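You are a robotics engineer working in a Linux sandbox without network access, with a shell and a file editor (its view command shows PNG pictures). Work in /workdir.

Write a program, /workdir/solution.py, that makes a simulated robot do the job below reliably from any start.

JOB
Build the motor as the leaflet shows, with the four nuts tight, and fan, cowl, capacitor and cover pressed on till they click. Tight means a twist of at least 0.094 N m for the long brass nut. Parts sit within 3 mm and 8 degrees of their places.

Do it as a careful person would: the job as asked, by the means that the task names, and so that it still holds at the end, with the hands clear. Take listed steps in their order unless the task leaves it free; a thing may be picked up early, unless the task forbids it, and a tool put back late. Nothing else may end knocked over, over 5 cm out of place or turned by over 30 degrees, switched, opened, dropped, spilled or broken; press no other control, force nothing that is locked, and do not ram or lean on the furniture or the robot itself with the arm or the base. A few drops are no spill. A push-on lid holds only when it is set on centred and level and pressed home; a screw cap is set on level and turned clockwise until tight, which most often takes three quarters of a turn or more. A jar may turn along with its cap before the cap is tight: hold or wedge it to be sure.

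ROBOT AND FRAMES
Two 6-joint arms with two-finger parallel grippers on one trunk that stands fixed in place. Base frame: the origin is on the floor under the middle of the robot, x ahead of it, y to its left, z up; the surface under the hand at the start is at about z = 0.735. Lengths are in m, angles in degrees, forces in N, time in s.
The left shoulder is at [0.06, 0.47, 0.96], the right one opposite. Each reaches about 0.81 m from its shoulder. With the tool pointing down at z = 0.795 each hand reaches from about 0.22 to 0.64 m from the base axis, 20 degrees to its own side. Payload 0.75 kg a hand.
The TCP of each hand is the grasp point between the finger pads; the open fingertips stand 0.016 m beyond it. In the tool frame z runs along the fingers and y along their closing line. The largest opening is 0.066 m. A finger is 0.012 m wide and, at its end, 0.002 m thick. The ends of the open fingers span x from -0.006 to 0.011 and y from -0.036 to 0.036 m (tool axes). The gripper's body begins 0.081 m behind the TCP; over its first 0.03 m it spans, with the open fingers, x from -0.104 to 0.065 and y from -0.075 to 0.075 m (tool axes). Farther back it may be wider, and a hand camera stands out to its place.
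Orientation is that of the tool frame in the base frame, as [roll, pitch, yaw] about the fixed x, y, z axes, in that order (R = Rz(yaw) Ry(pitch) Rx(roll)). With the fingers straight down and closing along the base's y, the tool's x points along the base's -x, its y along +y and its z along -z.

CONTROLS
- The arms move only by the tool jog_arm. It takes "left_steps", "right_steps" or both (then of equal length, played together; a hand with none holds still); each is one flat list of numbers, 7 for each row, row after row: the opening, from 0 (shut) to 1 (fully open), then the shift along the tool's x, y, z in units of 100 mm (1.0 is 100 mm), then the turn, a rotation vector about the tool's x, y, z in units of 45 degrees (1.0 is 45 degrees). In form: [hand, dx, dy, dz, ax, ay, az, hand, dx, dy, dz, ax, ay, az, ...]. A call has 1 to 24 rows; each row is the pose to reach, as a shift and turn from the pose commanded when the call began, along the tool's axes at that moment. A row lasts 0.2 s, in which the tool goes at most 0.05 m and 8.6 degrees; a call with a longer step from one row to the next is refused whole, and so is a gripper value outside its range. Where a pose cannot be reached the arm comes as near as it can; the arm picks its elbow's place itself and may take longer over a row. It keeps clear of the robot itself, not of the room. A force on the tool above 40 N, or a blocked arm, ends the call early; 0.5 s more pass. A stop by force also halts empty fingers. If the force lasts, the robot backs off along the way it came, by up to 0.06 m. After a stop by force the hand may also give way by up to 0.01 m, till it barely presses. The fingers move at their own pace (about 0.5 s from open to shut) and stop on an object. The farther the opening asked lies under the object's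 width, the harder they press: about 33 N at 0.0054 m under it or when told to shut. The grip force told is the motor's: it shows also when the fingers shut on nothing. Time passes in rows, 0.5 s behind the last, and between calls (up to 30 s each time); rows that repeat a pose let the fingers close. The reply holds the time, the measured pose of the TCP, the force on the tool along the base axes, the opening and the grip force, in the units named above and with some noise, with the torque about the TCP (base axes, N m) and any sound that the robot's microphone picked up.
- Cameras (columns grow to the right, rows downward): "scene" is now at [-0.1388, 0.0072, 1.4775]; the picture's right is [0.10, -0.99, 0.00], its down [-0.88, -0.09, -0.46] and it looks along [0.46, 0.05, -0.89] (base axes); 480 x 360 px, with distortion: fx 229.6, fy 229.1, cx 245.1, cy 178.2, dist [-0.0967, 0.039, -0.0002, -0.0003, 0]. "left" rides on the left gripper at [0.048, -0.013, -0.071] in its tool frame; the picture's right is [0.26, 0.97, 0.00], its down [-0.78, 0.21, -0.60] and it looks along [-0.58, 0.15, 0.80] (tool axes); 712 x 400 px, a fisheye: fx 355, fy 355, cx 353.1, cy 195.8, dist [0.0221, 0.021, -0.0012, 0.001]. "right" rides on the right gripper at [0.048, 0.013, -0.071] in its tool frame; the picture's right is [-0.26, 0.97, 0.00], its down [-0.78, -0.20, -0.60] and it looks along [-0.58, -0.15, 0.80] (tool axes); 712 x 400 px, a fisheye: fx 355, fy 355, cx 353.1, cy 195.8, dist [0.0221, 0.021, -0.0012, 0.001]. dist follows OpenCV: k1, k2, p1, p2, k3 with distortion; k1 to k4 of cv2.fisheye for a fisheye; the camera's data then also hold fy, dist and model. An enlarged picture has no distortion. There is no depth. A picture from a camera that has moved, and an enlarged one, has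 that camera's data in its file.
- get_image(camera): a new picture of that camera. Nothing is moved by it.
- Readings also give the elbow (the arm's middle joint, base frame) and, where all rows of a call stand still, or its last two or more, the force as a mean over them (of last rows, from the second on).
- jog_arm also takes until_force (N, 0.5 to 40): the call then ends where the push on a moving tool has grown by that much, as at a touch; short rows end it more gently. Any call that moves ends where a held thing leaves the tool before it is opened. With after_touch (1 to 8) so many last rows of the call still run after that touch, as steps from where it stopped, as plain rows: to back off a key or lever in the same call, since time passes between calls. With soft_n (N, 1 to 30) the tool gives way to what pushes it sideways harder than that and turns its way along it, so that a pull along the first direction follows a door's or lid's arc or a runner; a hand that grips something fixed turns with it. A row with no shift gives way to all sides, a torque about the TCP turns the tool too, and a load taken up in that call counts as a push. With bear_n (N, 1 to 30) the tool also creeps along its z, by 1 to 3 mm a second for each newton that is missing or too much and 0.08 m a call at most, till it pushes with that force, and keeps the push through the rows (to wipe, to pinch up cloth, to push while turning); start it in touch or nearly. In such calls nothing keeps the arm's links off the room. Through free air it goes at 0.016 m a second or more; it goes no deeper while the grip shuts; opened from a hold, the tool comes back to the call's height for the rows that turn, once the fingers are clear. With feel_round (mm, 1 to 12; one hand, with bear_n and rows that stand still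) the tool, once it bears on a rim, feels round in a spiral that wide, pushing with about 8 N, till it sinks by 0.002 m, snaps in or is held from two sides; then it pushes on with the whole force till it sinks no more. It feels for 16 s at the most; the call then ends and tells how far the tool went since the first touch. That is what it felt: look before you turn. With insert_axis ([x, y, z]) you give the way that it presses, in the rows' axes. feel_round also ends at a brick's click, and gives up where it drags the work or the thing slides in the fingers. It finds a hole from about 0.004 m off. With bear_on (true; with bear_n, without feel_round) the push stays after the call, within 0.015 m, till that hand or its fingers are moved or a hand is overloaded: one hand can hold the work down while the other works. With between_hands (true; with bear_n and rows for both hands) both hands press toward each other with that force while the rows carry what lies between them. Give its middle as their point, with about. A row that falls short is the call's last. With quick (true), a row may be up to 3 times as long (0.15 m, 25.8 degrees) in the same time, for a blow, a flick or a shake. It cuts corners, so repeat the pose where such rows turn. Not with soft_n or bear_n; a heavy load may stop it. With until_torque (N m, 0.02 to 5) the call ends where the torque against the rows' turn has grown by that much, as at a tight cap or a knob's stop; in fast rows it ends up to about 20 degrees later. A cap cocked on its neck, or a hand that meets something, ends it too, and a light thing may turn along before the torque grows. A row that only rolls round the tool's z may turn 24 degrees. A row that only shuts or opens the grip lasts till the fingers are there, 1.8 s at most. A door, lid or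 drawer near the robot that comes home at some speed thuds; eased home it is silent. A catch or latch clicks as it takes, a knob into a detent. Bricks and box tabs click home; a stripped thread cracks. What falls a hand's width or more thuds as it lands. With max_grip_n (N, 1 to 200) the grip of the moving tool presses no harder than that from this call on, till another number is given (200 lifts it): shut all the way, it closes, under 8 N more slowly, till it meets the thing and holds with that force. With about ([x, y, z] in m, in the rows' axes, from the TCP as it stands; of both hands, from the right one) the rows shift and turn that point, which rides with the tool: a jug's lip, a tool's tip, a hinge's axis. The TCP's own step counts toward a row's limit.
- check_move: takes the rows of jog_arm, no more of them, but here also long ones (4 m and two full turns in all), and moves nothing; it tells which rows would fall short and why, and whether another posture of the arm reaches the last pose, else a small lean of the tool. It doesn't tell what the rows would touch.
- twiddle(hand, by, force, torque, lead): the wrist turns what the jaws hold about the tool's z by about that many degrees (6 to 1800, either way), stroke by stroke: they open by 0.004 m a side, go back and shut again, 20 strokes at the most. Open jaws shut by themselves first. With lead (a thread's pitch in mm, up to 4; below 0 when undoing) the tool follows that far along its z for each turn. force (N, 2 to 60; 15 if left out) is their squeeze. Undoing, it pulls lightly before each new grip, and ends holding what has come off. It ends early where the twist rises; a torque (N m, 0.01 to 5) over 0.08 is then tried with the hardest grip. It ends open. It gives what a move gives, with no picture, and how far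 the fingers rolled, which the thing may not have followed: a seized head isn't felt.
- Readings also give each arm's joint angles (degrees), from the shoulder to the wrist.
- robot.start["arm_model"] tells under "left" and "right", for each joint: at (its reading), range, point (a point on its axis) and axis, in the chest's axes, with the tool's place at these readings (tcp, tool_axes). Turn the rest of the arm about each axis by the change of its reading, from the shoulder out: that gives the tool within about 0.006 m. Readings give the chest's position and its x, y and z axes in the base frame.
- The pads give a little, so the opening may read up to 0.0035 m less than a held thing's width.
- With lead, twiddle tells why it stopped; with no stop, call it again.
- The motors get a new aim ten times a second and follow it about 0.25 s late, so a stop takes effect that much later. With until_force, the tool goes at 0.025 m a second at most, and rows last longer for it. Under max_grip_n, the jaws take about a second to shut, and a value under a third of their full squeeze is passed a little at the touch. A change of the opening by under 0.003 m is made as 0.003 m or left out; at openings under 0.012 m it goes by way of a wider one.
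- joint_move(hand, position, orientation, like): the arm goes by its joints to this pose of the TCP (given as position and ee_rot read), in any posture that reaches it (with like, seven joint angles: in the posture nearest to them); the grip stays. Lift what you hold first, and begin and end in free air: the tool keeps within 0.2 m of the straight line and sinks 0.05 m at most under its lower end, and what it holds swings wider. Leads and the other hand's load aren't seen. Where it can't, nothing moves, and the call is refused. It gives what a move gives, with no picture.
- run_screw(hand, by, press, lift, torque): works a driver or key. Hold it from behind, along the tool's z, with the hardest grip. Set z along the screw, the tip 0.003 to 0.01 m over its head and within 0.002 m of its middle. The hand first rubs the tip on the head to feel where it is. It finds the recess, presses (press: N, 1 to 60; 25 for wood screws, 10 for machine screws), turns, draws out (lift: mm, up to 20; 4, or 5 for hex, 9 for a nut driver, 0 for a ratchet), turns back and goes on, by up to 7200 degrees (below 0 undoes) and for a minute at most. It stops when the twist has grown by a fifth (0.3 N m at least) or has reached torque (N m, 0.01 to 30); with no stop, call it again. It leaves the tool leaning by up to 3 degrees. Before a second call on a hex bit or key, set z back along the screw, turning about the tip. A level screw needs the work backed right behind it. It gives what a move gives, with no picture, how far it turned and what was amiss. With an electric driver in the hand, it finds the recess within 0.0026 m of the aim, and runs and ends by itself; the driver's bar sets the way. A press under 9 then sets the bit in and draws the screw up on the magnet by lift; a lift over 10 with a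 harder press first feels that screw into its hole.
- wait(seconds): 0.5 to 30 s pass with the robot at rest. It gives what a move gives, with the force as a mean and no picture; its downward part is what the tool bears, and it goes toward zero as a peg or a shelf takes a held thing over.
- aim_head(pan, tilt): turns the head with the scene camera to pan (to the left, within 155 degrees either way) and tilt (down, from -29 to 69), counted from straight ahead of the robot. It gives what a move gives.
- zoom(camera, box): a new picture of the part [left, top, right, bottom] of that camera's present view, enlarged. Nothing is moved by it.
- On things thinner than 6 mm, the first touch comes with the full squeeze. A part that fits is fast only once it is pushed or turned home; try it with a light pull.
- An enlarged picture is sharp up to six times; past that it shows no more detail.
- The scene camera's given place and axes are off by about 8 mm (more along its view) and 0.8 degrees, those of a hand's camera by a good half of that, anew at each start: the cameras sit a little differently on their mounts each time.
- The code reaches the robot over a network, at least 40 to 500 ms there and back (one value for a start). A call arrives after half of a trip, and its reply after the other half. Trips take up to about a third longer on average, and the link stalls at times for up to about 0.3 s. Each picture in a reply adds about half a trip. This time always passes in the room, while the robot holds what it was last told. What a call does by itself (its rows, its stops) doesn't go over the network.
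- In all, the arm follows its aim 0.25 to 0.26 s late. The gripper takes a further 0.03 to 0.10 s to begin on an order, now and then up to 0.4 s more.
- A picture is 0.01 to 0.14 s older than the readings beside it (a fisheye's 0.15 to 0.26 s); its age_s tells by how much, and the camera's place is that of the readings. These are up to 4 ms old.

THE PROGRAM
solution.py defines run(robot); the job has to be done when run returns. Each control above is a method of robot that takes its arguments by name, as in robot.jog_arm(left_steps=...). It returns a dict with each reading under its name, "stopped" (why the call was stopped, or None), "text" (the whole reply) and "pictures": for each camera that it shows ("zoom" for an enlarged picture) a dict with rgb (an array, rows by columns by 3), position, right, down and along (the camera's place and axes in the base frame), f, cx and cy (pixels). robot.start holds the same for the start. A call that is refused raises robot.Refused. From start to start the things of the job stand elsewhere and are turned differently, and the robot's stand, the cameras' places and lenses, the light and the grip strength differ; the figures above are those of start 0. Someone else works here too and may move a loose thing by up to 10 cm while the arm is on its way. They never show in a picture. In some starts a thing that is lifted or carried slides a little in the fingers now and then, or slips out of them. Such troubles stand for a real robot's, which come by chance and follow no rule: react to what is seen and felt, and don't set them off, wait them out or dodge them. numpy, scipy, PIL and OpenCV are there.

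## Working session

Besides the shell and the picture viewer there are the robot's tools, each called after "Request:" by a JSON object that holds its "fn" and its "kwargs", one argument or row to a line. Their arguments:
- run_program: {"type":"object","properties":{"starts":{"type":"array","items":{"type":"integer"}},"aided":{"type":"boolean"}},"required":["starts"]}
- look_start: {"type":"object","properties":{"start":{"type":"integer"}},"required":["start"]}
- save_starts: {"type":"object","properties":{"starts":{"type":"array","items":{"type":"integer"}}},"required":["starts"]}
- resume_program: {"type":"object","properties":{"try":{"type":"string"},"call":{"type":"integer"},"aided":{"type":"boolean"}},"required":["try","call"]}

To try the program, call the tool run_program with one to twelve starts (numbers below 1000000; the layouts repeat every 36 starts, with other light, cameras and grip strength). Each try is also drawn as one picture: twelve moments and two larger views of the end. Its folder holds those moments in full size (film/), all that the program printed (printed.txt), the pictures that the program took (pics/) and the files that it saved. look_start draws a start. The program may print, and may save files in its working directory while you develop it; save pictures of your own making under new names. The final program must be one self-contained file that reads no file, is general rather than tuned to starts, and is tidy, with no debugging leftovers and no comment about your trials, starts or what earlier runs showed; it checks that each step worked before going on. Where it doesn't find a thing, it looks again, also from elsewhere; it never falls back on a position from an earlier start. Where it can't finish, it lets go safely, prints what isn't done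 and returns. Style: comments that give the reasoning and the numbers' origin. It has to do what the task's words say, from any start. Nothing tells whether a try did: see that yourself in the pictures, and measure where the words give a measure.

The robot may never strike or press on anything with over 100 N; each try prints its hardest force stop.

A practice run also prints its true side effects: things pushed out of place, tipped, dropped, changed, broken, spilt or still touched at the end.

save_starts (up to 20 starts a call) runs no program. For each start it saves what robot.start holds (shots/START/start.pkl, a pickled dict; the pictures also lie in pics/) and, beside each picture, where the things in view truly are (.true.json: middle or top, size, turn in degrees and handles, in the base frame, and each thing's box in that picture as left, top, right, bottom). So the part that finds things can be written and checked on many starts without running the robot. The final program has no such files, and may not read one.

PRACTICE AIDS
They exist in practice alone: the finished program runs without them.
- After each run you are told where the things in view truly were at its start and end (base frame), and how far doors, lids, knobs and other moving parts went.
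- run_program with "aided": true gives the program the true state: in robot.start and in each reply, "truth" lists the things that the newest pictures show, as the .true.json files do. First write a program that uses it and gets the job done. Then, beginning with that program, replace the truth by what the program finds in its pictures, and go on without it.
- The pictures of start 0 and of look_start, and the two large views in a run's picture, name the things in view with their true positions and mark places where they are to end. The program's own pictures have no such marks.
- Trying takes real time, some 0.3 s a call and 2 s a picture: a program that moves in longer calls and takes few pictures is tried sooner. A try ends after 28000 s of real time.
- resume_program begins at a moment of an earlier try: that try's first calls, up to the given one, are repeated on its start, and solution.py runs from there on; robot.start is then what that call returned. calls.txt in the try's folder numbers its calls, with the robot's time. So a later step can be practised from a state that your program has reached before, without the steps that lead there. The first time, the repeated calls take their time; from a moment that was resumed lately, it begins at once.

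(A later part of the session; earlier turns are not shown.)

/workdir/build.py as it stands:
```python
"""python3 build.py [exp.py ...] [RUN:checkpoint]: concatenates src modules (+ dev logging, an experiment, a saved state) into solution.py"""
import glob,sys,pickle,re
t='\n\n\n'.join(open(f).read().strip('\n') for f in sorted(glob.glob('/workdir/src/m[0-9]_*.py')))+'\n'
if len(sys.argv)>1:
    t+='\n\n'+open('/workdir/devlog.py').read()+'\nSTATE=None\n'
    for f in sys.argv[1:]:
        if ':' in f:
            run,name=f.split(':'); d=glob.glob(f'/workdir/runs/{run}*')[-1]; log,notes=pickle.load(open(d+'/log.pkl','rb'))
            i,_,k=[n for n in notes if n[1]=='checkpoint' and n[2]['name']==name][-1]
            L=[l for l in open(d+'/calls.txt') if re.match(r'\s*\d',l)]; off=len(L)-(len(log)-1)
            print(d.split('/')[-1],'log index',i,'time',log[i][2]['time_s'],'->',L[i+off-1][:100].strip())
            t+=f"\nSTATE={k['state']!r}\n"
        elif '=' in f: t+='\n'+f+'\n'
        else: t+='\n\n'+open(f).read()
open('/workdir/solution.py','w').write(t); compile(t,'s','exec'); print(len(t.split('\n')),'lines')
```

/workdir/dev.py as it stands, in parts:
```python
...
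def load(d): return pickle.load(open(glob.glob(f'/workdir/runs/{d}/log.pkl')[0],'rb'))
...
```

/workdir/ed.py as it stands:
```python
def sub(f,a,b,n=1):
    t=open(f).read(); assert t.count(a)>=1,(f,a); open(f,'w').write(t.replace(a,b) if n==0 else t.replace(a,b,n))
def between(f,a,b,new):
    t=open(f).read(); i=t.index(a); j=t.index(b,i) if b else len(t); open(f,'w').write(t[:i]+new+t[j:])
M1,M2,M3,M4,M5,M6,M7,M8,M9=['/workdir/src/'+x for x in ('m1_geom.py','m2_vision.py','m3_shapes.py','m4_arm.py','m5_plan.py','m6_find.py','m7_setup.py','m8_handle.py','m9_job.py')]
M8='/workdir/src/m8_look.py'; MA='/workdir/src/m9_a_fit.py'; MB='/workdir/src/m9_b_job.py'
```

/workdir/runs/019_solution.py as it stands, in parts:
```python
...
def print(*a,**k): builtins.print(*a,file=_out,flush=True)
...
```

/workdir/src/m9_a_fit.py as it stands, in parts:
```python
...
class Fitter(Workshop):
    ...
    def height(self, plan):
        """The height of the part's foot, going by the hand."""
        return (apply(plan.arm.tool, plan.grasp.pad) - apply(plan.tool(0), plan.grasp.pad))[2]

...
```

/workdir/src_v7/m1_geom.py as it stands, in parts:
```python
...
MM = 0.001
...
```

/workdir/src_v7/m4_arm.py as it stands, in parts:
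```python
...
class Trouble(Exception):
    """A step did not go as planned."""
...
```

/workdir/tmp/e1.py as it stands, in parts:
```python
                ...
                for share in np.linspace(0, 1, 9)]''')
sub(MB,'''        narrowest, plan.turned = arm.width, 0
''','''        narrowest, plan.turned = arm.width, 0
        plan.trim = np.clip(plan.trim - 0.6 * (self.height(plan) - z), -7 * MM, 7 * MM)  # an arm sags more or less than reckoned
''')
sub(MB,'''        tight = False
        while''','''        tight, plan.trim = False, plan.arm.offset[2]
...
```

```bash
cd /workdir; sed -n 318,372p runs/020_start27/out.txt | cut -c1-210; cat src/m4_arm.py | sed -n 95,307p
```

```text
   locate [np.float64(0.73)] [-0.17  0.49 -0.  ] [-0.16  0.6  -0.76] at [-128.94  -68.75   -0.09] tilt 0.8
  plan t=1304 nut right lean 0 head 45 cost 0.0
   grip [ 0.26  1.25 -0.02] [ 0.11 -0.33  0.24] width 12.1 force 33.1
   measure 0.72 [ 0.65  0.97 -1.27] [-0.45  0.   -0.35] at [-132.43  -66.74   31.01] tilt 0.9
  carry nut right lean 0 head 45 cost 0.0
   track 0.68 [0.42 0.31 0.14] [0.01 0.09 0.37] base [1.92 0.28]
    align 0.61 0.66 [0.83 0.24 0.38] [0.91 0.19 0.41]
    align 0.51 0.61 [ 1.02  0.12 -0.1 ] [1.25 1.08 0.17]
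   measure 0.73 [-1.98 -0.67  1.55] [ 0.43 -0.23 -1.  ] at [-28.22 -30.61 165.68] tilt 0.8
    align 0.69 0.72 [ 0.8  -0.17  0.54] [ 0.82 -0.2   0.56]
    align 0.60 0.62 [ 0.86  0.17 -0.12] [1.28 0.81 0.19]
   measure 0.74 [ 0.32  0.74 -0.84] [ 0.97 -1.1   0.04] at [-27.79 -28.06 134.06] tilt 2.0
    sink [-27.73 -27.41 128.16] short 0.1 [1.3, 1.1, 1.6]
    align 0.69 0.66 [0.82 0.09 0.5 ] [0.92 0.05 0.34]
    align 0.61 0.63 [ 0.84  0.26 -0.06] [1.33 0.64 0.09]
   measure 0.79 [-0.17  0.1  -1.24] [ 0.13  0.14 44.88] at [-28.17 -27.9  126.92] tilt 0.2
  touch t=1365 nut right lean 0 head 75 cost 0.1
   track 0.70 [0.85 0.41 0.16] [0.04 0.05 0.22] base [1.92 0.28]
    align 0.74 0.73 [ 0.09 -0.19  0.48] [ 0.11 -0.21  0.48]
    align 0.68 0.67 [-0.07  0.1   0.32] [0.05 0.15 0.37]
   measure 0.82 [-0.21  0.08  0.09] [-0.34  0.27 46.23] at [-28.21 -27.92 127.01] tilt 0.4
    stroke z 127.0 [13.9 13.9] [-0.48 -0.08  0.59] [0.4, 1.2, -3.9] [0.08, -0.07, 0.09]
    stroke z 126.8 [13.6 13.6] [1.45 0.33 3.58] [4.7, 5.8, 1.5] [-0.19, -0.01, 0.07]
  t=1398 the fingers missed the nut
  search nut [121.1   -3.22   8.86]
survey: missing [] [('cowl', [145, -186, 30], 94), ('cover', [161, -299, -4], 22), ('fan', [52, -165, 0], 0), ('capac', [-69, -325, 0], 0), ('nut', [105, 48, 0], 1), ('sling', [85, 280, 6], 0), ('nut', [121, -3
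   track 0.67 [-0.12 -0.18  0.12] [0.05 0.13 0.15] base [2.77 0.7 ]
    align 0.64 0.68 [ 0.27 -0.29  0.25] [ 0.3  -0.44  0.46]
    align 0.71 0.73 [-0.04  0.23  0.49] [0.01 0.38 0.55]
   measure 0.79 [-0.43  0.15 -0.22] [ -0.12  -0.71 103.73] at [-28.42 -27.84 126.78] tilt 0.6
  touch t=1435 nut right lean 0 head 75 cost 0.1
   track 0.66 [-0.24 -0.09  0.12] [0.05 0.14 0.12] base [2.77 0.7 ]
    align 0.72 0.72 [ 0.2  -0.38  0.37] [ 0.23 -0.4   0.39]
    align 0.61 0.62 [0.12 0.34 0.33] [0.12 0.56 0.47]
   measure 0.77 [-0.44  0.06 -0.11] [ -0.52   0.44 104.33] at [-28.44 -27.93 126.67] tilt 0.6
    stroke z 126.7 [13.9 13.9] [-1.9  -0.65  0.47] [-0.3, 1.6, -4.6] [-0.05, 0.08, 0.06]
    stroke z 126.5 [13.6 13.6] [0.67 0.16 3.81] [3.5, 5.5, 1.8] [-0.14, 0.0, 0.03]
  t=1475 the fingers missed the nut
  search nut [121.1   -3.22   8.86]
survey: missing [] [('cowl', [145, -186, 30], 94), ('cover', [161, -299, -4], 22), ('fan', [52, -165, 0], 0), ('capac', [-69, -325, 0], 0), ('nut', [105, 48, 0], 1), ('sling', [85, 280, 6], 0), ('nut', [121, -3
   track 0.69 [-0.23 -0.07  0.01] [0.05 0.08 0.08] base [2.77 0.7 ]
    align 0.74 0.75 [ 0.03 -0.18  0.47] [ 0.06 -0.25  0.47]
    align 0.69 0.67 [-0.12  0.23  0.46] [-0.19  0.42  0.56]
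   measure 0.86 [-0.43  0.16 -0.24] [ -0.48  -1.06 161.27] at [-28.43 -27.84 126.43] tilt 0.8
  touch t=1509 nut right lean 0 head 75 cost 0.1
   track 0.68 [-0.07 -0.09  0.  ] [0.06 0.12 0.14] base [2.77 0.7 ]
    align 0.67 0.68 [ 0.18 -0.28  0.49] [ 0.2  -0.31  0.51]
    align 0.62 0.63 [0.34 0.21 0.37] [0.36 0.26 0.4 ]
   measure 0.76 [-0.41  0.08 -0.11] [ -0.37   0.61 162.84] at [-28.4  -27.91 126.32] tilt 0.5
    stroke z 126.3 [13.9 13.9] [-0.73 -0.24  0.58] [1.5, 3.4, -4.9] [-0.01, -0.14, 0.08]
    stroke z 126.2 [12.1 12.1] [2.44 0.37 4.56] [3.4, 3.0, 0.4] [0.09, -0.11, 0.04]
  t=1555 the fingers missed the nut
  search nut [121.1   -3.22   8.86]
survey: missing [] [('cowl', [145, -186, 30], 94), ('cover', [161, -299, -4], 22), ('fan', [52, -165, 0], 0), ('capac', [-69, -325, 0], 0), ('nut', [105, 48, 0], 1), ('sling', [85, 280, 6], 0), ('nut', [121, -3
   track 0.65 [-0.38 -0.2   0.16] [0.05 0.08 0.13] base [2.77 0.7 ]
        self.aim, self.way, self.opening = self.q, np.zeros(6), 1.0
        self.in_step = False  # whether `aim` is exactly what the robot was last told
        self.offset = np.zeros(3)  # what the last fine approach had to add to its command
        self.lens = View(link.robot.start["pictures"][side])
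        self.given_eye = inverse(self.read) @ self.lens.given
        self.eye = self.given_eye  # the camera's true pose in the tool frame
        self.load, self.plan = None, None  # the part in the fingers, and what is to be done with it
        self.held, self.gripped = None, 0.0  # its pose in the tool frame, and the jaws' width on it

    def reading(self, name):
        return self.link.readings[f"{self.side}_{name}"]

    @property
    def read(self):
        return pose(self.reading("position"), Rotation.from_euler("xyz", self.reading("ee_rot"), degrees=True).as_matrix())

    @property
    def q(self):
        return joints_for(self.side, self.read, np.inf)

    @property
    def tool(self):
        return self.geometry.tool(self.q)

    @property
    def width(self):
        return self.reading("gripper_width")

    @property
    def borne(self):
        """The upward force on the tool."""
        return self.reading("contact_force")[2]

    def sag(self, q, weight=None):
        """The middle of each joint's dead band: how far gravity pulls it from its command (fitted to readings)."""
        weight = (self.load.kind.weight if self.load else 0) if weight is None else weight
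        upper, fore = np.sin(q[1] + CRANK), np.sin(q[1] + q[2])
        J, R = jacobian(self.side, q), forward(self.side, q)[:3, :3]
        hand, housing = (-np.cross(J[3:].T, R[:, k])[:, 2] for k in (2, 0))
        own = (np.array([0, 0.97 * upper + 0.52 * fore, 0.62 * fore, 0, 0, 0])
               + hand * [0, 0.07, 0.13, 0.31, 0.35, 0] + housing * [0, 0, 0, -0.12, 0, 0.53])
        return own * DEG - weight * J[2] / self.STIFFNESS

    def jump(self, q):
        """Go to joint angles by the robot's own move, after which the command is known exactly."""
        T = forward(self.side, q)
        self.link.call("joint_move", hand=self.side, position=T[:3, 3].tolist(), like=list(self.reading("joint angles")),
                       orientation=Rotation.from_matrix(T[:3, :3]).as_euler("xyz", degrees=True).tolist())
        self.aim, self.in_step = q, True

    def drive(self, aims, openings=None, **options):
        """Command the joints through `aims`, a row or more each."""
        path, jaws = [self.aim], [self.opening]
        for aim, opening in zip(np.clip(aims, *self.RANGE), openings or [self.opening] * len(aims)):
            step = difference(forward(self.side, aim), forward(self.side, path[-1]))
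            parts = 1 + int(max(np.linalg.norm(step[:3]) / 0.046, np.linalg.norm(step[3:]) / (8.4 * DEG)))
            path += list(np.linspace(path[-1], aim, parts + 1)[1:])
            jaws += [opening] * parts
        while len(path) > 1:
            back = inverse(forward(self.side, path[0]))
            steps = [difference(back @ forward(self.side, aim), np.eye(4)) for aim in path[1:25]]
            rows = [float(x) for opening, step in zip(jaws[1:], steps) for x in (opening, *step[:3] / 0.1, *step[3:] / (45 * DEG))]
            reply = self.link.call("jog_arm", **{self.side + "_steps": rows}, **options)
            stop = reply["stopped"]
            if not stop and "out of reach" in reply["text"]:
                self.in_step = False
                stop = "out of reach" if np.abs(self.q - path[len(steps)]).max() > 4 * DEG else None
            if stop:
                # The command is now the pose at the stop, from which the arm has sagged till friction held it.
                sag = self.sag(self.q)
                self.aim, self.way, self.in_step = self.q - sag + np.clip(sag, -self.PLAY, self.PLAY), np.zeros(6), False
                if "left the tool" not in stop:
                    raise Trouble(f"the {self.side} arm was stopped: {stop}")
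                # This is also said of a part that only slid, or that settles after it was let go: the jaws will tell.
                row = min([int(number) for number in re.findall(r"row (\d+)", stop)] + [len(steps)])
                return self.drive(path[row:], jaws[row:], **options)
            path, jaws = path[len(steps):], jaws[len(steps):]
            self.aim, self.opening = path[0], jaws[0]
            if self.load and self.width < 0.6 * self.gripped - 0.4 * MM:
                self.lose_load()

    def lose_load(self):
        part, self.load = self.load, None
        part.pose = pose((self.tool @ self.held)[:3, 3] * [1, 1, 0])
        raise Trouble(f"the {part.kind.name} has slipped out of the fingers")

    def aims_for(self, path, before=None):
        """Commands that lead each joint by its play in the direction that it is to go."""
        aims, before = [], self.q if before is None else before
        for q in path:
            self.way = np.where(np.abs(q - before) > 0.008 * DEG, np.sign(q - before), self.way)
            aims.append(q - self.sag(q) + self.PLAY * self.way)
            before = q
        return aims

    def follow(self, path, hold=0):
        """Move along a list of joint angles."""
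        aims = self.aims_for(path)
        self.drive(aims + aims[-1:] * hold)

    def posture(self, T):
        """Joint angles for T; a pose just beyond the arm's reach is drawn in a little."""
        inward = unit(self.geometry.shoulder - apply(T, [0, 0, -WRIST_TO_TCP]))
        for nearer in np.arange(0, 13, 2) * MM:
            q = self.geometry.joints(shifted(T, nearer * inward))
            if q is not None and q[2] > 19 * DEG:
                return q
        raise Trouble(f"out of the {self.side} arm's reach")

    def swing(self, q, hold=0):
        """Go to joint angles `q`, slowly at both ends, so that the arm neither flings its load nor overshoots."""
        start = self.q
        poses = [forward(self.side, a) for a in np.linspace(start, q, 6)]
        steps = np.array([difference(a, b) for a, b in zip(poses[1:], poses)])
        rows = 2 + int(1.3 * max(np.linalg.norm(steps[:, :3], axis=1).sum() / 0.046,
                                 np.linalg.norm(steps[:, 3:], axis=1).sum() / (8.2 * DEG)))
        self.follow([start + (q - start) * share for share in eased(rows)], hold)

    def glide(self, T, step=15 * MM, hold=0):
        """Go to T along a straight line, in rows of about `step` metres."""
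        start = self.tool
        way = difference(T, start)
        rows = 1 + int(max(np.linalg.norm(way[:3]) / step, np.linalg.norm(way[3:]) / (5 * DEG)))
        self.follow([self.posture(blend(start, T, share)) for share in eased(rows)], hold)

    def run_along(self, T, way, stations):
        """Pass through T shifted by each of `stations` (mm) along `way`; the first is where the hand is meant to be now."""
        path = [self.posture(shifted(T, self.offset + station * MM * way)) for station in stations]
        # A joint that hardly moves gets little lead, or it would be pulled along.
        self.way = np.tanh((path[-1] - path[0]) / abs(stations[-1] - stations[0]) / (0.006 * DEG))
        self.drive([q - self.sag(q) + self.PLAY * self.way for q in path[1:]])

    def close_in(self, T, point, way=UP, within=0.6 * MM, depth_counts=0.0):
        """Bring `point` (tool frame) to where it is with the tool at T, coming from the direction `way`.

        Small corrections from rest drown in the joints' friction. So the hand comes on a slight slant that keeps
        every big joint going one way, learns its offset on the first half, and starts over if it ends too far off.
        """
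        target = apply(T, point)
        aside = np.cross(UP, unit((target - self.geometry.shoulder) * [1, 1, 0]))
        across = unit(np.cross(aside, way))
        slants = [way + 0.11 * (aside * (1 if (apply(self.tool, point) - target) @ aside > 0 else -1) + k * across) for k in (0, 1, -1)]
        end, starts = self.posture(T), [self.posture(shifted(T, 12 * MM * slant)) for slant in slants]
        slant = slants[np.argmax([min(2 * abs(q - end)[1], abs(q - end)[2], 0.9 * DEG) for q in starts])]
        self.offset = np.zeros(3)
        for attempt in range(4):
            self.glide(shifted(T, self.offset + 26 * MM * slant), 10 * MM)
            self.run_along(T, slant, (26, 22.5, 19.5, 17, 15, 14))
            first = apply(self.tool, point) - target - 14 * MM * slant
            if attempt == 0:
                self.offset -= 0.6 * first
            self.run_along(T, slant, (14, 11, 8.5, 6, 4, 2.3, 1, 0))
            miss = apply(self.tool, point) - target
            self.link.robot.note("close_in", first=first, miss=miss, axes=np.array([aside, across, way]), slant=slant, q=self.q, side=self.side, attempt=attempt, offset=self.offset.copy())  # DEV
            if miss @ way > 7 * MM:
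                self.glide(shifted(T, 26 * MM * slant), 10 * MM)
                raise Trouble(f"something is in the {self.side} hand's way")
            if np.linalg.norm(miss - (1 - depth_counts) * (miss @ way) * way) < within * (1 + attempt / 3):
                return
            self.offset -= 0.5 * miss

    def bear(self, point, force):
        """Command the joints so far past their angles that `point` (tool frame) presses down with `force` newtons."""
        q = self.q
        J, lever = jacobian(self.side, q), forward(self.side, q)[:3, :3] @ point
        torque = -force * (J[2] + np.cross(J[3:].T, lever)[:, 2])
        self.way = np.clip(torque / self.FIRMNESS / self.PLAY, -1, 1)
        aim = q - self.sag(q, 0) + torque / self.FIRMNESS + self.PLAY * self.way
        self.drive(list(np.linspace(self.aim, aim, 4)[1:]) + [aim])

    def set_jaws(self, width, **options):
        self.drive([self.aim], [float(np.clip(width / self.JAWS, 0, 1))], **options)

    def look(self, at=None, size=0.05):
        """A picture from the hand camera: all of it, or an enlarged square of `size` metres about a point."""
        box = None
        if at is not None:
            lens, (height, width) = self.lens, self.lens.rgb.shape[:2]
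            lens.camera = self.tool @ self.eye
            half = float(np.clip(size * lens.pixels_per_metre(at) / 2, width / 12, height / 2 - 1))
            middle = np.clip(lens.project(at)[0], half, [width - half, height - half])
            box = [*(middle - half), *(middle + half)]
        view = View(self.link.picture(self.side, box))
        view.q = joints_for(self.side, view.given @ inverse(self.given_eye), np.inf)
        view.tool = self.geometry.tool(view.q)
        view.camera = view.tool @ self.eye
        view.blockers = [(hand_solids(self.width), view.tool)]
        return view

    def find_fingers(self):
        """Measure how the camera sits on the hand, from the fingers' outlines at two openings; returns whether they showed."""
        self.link.call("wait", seconds=0.5)
        items = []
        for width in (self.JAWS, 0.6 * self.JAWS):
            self.set_jaws(width)
            self.link.call("wait", seconds=0.5)
            view = View(self.link.picture(self.side, [180, 40, 530, 390]))
            view.camera = self.given_eye = inverse(self.read) @ view.given
            items.append((view, fingers(self.width)))
        self.set_jaws(self.JAWS)
        for view, _ in items:
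            view.camera = self.given_eye
        guesses = [pose(self.given_eye[:3, 2] * depth * MM) for depth in range(-12, 13, 2)]
        T, _ = seek(*items[0], guesses, 12 * MM, 0.5 * MM, level=False)
        T, agree = fit(items, T, np.repeat([10 * MM, 0.4 * DEG], 3), np.array([2, 1.5, 1, 0.6, 0.4, 0.4]) * MM, np.eye(4))
        self.eye = inverse(T) @ self.given_eye
        return agree > 0.7


def eased(rows):
    """Shares of a way for each of so many rows: a slow start and a slow end."""
    t = np.arange(1, rows + 1) / rows
    return t - 0.3 * np.sin(2 * np.pi * t) / (2 * np.pi) - 0.25 * np.sin(4 * np.pi * t) / (4 * np.pi)
```

```bash
cd /workdir; python3 - <<'E'
from ed import *
sub(MB,'''        narrowest, plan.turned = arm.width, 0
        plan.trim = np.clip(plan.trim - 0.6 * (self.height(plan) - z), -7 * MM, 7 * MM)  # an arm sags more or less than reckoned
        if not 10 * MM < narrowest < 16 * MM:
            raise Trouble("the fingers missed the nut")
''','''        narrowest, plan.turned, too_high = arm.width, 0, self.height(plan) - z
        plan.trim = np.clip(plan.trim - 0.6 * too_high, -9 * MM, 9 * MM)  # an arm sags more or less than reckoned
        if not 10 * MM < narrowest < 16 * MM:
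            if too_high > 4 * MM and plan.trim > -9 * MM:  # the jaws have shut above the nut; the next stroke is lower
                return False
            raise Trouble("the fingers missed the nut")
''')
E
sleep 240; cat tmp/mA.txt
```

```text
== 0 2 [0.49 0.05] sim 2420 s, calls 953, pics 271, cpu 134, arms apart 50 at 983
  plan t=348 top end shield left lean 75 head -120 cost 19.3 above -> spot [ 20. 180.] lying False tilt 15
  carry top end shield left lean 75 head -120 cost 7.0 -> spot [ 20. 180.] lying False tilt 15
== 0 5 [ 0.54 -0.05] sim 2464 s, calls 975, pics 271, cpu 132, arms apart 52 at 1964
  plan t=2296 capacitor right lean 140 head 90 cost 17.5 -> spot [-120.   60.] lying True tilt 90
  carry capacitor right lean 140 head 90 cost 11.0 -> spot [-120.   60.] lying True tilt 90
== 0 11 [0.44 0.05] sim 2503 s, calls 971, pics 274, cpu 163, arms apart 45 at 2330
  plan t=2256 cover right lean 30 head 60 cost 6.5 -> spot [-120.  -60.] lying False tilt 15
  carry cover right lean 30 head 60 cost 4.7 -> spot [-120.  -60.] lying False tilt 15
  plan t=2376 capacitor right lean 0 head 60 cost 3.2 -> spot [-120.  -60.] lying False tilt 0
  carry capacitor right lean 0 head 60 cost 3.2 -> spot [-120.  -60.] lying False tilt 0
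```

```bash
cd /workdir; ls runs | sed 's/.*start//' | sort -n | uniq | tr '\n' ' '; python3 build.py exp11.py CAP=3800 "NUTS='full'" TRIES=6; python3 -m pyflakes solution.py 2>&1 | head; cp -r src src_v8; timeout 400 python3 -u mock.py 8; cat tmp/mA.txt | tail -3
```

```text
0 1 2 3 4 5 6 7 8 9 10 11 12 13 14 15 16 17 018_solution.py 18 019_solution.py 19 20 21 22 23 24 25 26 27 28 29 30 31 36 37 38 39 40 41 42 43 2738 lines
python3.13: No module named pyflakes
== 0 8 [0.44 0.  ] sim 71 s, calls 4, pics 1, cpu 0, arms apart 686 at 70
Traceback (most recent call last):
  File "/workdir/mock.py", line 70, in job
    try: run(R)
         ~~~^^^
  File "/workdir/src/m9_b_job.py", line 137, in run
    mechanic.persist(lambda attempt: attempt or mechanic.survey())
    ~~~~~~~~~~~~~~~~^^^^^^^^^^^^^^^^^^^^^^^^^^^^^^^^^^^^^^^^^^^^^^
  File "/workdir/src/m9_a_fit.py", line 359, in persist
    return work(attempt)
  File "/workdir/src/m9_b_job.py", line 137, in <lambda>
    mechanic.persist(lambda attempt: attempt or mechanic.survey())
                                                ~~~~~~~~~~~~~~~^^
  File "/workdir/src/m8_look.py", line 125, in survey
    targets[:0] = self.search_at(target)[:2]
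                  ~~~~~~~~~~~~~~^^^^^^^^
  File "/workdir/src/m8_look.py", line 148, in search_at
    return Search(self.bench, [view], close=True).run([] if target.kind is AREA else [target], 0.4)
           ~~~~~~^^^^^^^^^^^^^^^^^^^^^^^^^^^^^^^^
TypeError: job.<locals>.S.__init__() got an unexpected keyword argument 'close'

  carry cover right lean 30 head 60 cost 4.7 -> spot [-120.  -60.] lying False tilt 15
  plan t=2376 capacitor right lean 0 head 60 cost 3.2 -> spot [-120.  -60.] lying False tilt 0
  carry capacitor right lean 0 head 60 cost 3.2 -> spot [-120.  -60.] lying False tilt 0
```

```bash
cd /workdir; python3 - <<'E'
import pickle,collections
for n in (8,9,10,12,13): print(n,collections.Counter(k for k,T in pickle.load(open(f'tmp/lay{n}.pkl','rb'))[1]))
E
timeout 400 python3 -u mock.py 12; cat tmp/mA.txt | tail -3
```

```text
8 Counter({'washer': 4, 'nut': 4, 'bearing': 2, 'wave spring': 1, 'slinger ring': 1, 'stator': 1, 'cowl': 1, 'cover': 1, 'fan': 1, 'rotor': 1, 'capacitor': 1})
9 Counter({'washer': 4, 'nut': 4, 'bearing': 2, 'wave spring': 1, 'slinger ring': 1, 'stator': 1, 'cowl': 1, 'cover': 1, 'top end shield': 1, 'fan': 1, 'rotor': 1, 'capacitor': 1})
10 Counter({'washer': 4, 'nut': 4, 'bearing': 2, 'wave spring': 1, 'slinger ring': 1, 'stator': 1, 'cowl': 1, 'cover': 1, 'top end shield': 1, 'fan': 1, 'rotor': 1, 'capacitor': 1})
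12 Counter({'washer': 4, 'nut': 4, 'bearing': 2, 'wave spring': 1, 'slinger ring': 1, 'stator': 1, 'cowl': 1, 'cover': 1, 'top end shield': 1, 'fan': 1, 'rotor': 1, 'capacitor': 1})
13 Counter({'washer': 4, 'nut': 4, 'bearing': 2, 'wave spring': 1, 'slinger ring': 1, 'stator': 1, 'cowl': 1, 'cover': 1, 'top end shield': 1, 'fan': 1, 'rotor': 1, 'capacitor': 1})
== 0 12 [ 0.49 -0.05] sim 2465 s, calls 982, pics 274, cpu 158, arms apart 48 at 2332
  plan t=2208 capacitor right lean 30 head 60 cost 5.3 -> spot [-120.   40.] lying False tilt 8
  carry capacitor right lean 30 head 60 cost 3.8 -> spot [-120.   40.] lying False tilt 8
  plan t=2252 cover right lean 55 head -75 cost 16.0 -> spot [ -20. -320.] lying False tilt 0
  carry cover right lean 55 head -75 cost 6.9 -> spot [ -20. -320.] lying False tilt 0
  carry stator left lean 75 head -135 cost 10.0 -> spot [-120.   40.] lying False tilt 0
  plan t=2385 capacitor right lean 35 head 75 cost 6.5 -> spot [-120.    0.] lying False tilt 8
  carry capacitor right lean 35 head 75 cost 4.3 -> spot [-120.    0.] lying False tilt 8
```

```bash
cd /workdir; grep -n "truth" solution.py | head; cat devlog.py | head -70
```

```text
633:        odd = {k: v for k, v in reply.items() if k not in self.robot.start and k != "truth" and not any(w in k for w in ("allow a turn", "it has an f", "mean force", "taken", "stops so far"))}  # DEV
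2645:    def __init__(s, robot): s.r=robot; s.log=[('start',{},robot.start)]; s.start=robot.start; s.Refused=robot.Refused; s.notes=[]; s.truth={}
2663:            if isinstance(o,dict) and 'truth' in o: return ('d',pickle.dumps({k:v for k,v in o.items() if k not in('truth','pictures')}))
import pickle, time, traceback, os, base64, zlib
np.set_printoptions(precision=2, suppress=True, linewidth=200)
def d6(d): return f"{d[:3]*1000} {np.degrees(d[3:])}"
class Log:
    def __init__(s, robot): s.r=robot; s.log=[('start',{},robot.start)]; s.start=robot.start; s.Refused=robot.Refused; s.notes=[]; s.truth={}
    def __getattr__(s, n):
        def f(**k):
            t0=time.time(); rep=getattr(s.r,n)(**k); keep=dict(rep); keep['real']=time.time()-t0
            if rep.get('pictures'): keep['pictures']={c:{a:b for a,b in p.items() if a!='rgb'} for c,p in rep['pictures'].items()}
            s.log.append((n,k,keep)); return rep
        return f
    def note(s, tag, **k): s.notes.append((len(s.log)-1,tag,k))
    def save(s): pickle.dump((s.log,s.notes),open('log.pkl','wb'))
def _globals_by_id(): return {id(v):k for k,v in globals().items() if isinstance(v,(Kind,Shape,Goal,type)) or callable(v)}
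def freeze(obj):
    import io; names=_globals_by_id()
    class P(pickle.Pickler):
        def persistent_id(s,o):
            if isinstance(o,Log): return ('robot',)
            if isinstance(o,(Kind,Shape)) and id(o) in names: return ('g',names[id(o)])
            if isinstance(o,type) and o.__module__==Kind.__module__: return ('g',o.__name__)
            if isinstance(o,np.ndarray) and o.ndim==3 and o.size>50000: return ('z',o.shape,str(o.dtype))
            if isinstance(o,dict) and 'truth' in o: return ('d',pickle.dumps({k:v for k,v in o.items() if k not in('truth','pictures')}))
        def reducer_override(s,o):
            if type(o).__module__==Kind.__module__ and not isinstance(o,type): return (object.__new__,(type(o),),o.__dict__)
            return NotImplemented
    b=io.BytesIO(); P(b,2).dump(obj); return base64.b64encode(zlib.compress(b.getvalue())).decode()
def thaw(text,robot):
    import io
    class U(pickle.Unpickler):
        def persistent_load(s,p): return robot if p[0]=='robot' else globals()[p[1]] if p[0]=='g' else np.zeros(p[1],p[2]) if p[0]=='z' else pickle.loads(p[1])
    return U(io.BytesIO(zlib.decompress(base64.b64decode(text)))).load()
def checkpoint(robot,name,obj):
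    robot.wait(seconds=0.5); robot.note('checkpoint',name=name,state=freeze(obj)); robot.save()
def run(robot):
    t0=time.time(); c0=time.process_time(); robot=Log(robot)
    try: main(robot)
    except Exception: print(traceback.format_exc()); say(traceback.format_exc()[-300:])
    robot.save(); say('calls',len(robot.log),'real %.0f cpu %.0f'%(time.time()-t0,time.process_time()-c0))
import builtins
_out=open('out.txt','w')
def print(*a,**k): builtins.print(*a,file=_out,flush=True)
def say(*a): print(*a); builtins.print(*a)

def describe(pl):
    T=pl.tool(0)
    return (f"{pl.part.kind.name} {pl.arm.side} lean {pl.grasp.lean/DEG:.0f} head {np.degrees(np.arctan2(-T[0,1],T[1,1])):.0f} cost {pl.cost:.1f}"+(f" drag {pl.drag/MM}" if pl.drag is not None and pl.drag.any() else '')
            +' above'*pl.from_above+(f" -> spot {pl.goal.at/MM} lying {pl.goal.lying} tilt {tilt_of(pl.R)/DEG:.0f}" if isinstance(pl.goal,Spot) else '')+(' ahead %.1f'%(pl.grasp.style[2]/MM) if pl.grasp.style[2] else ''))
```

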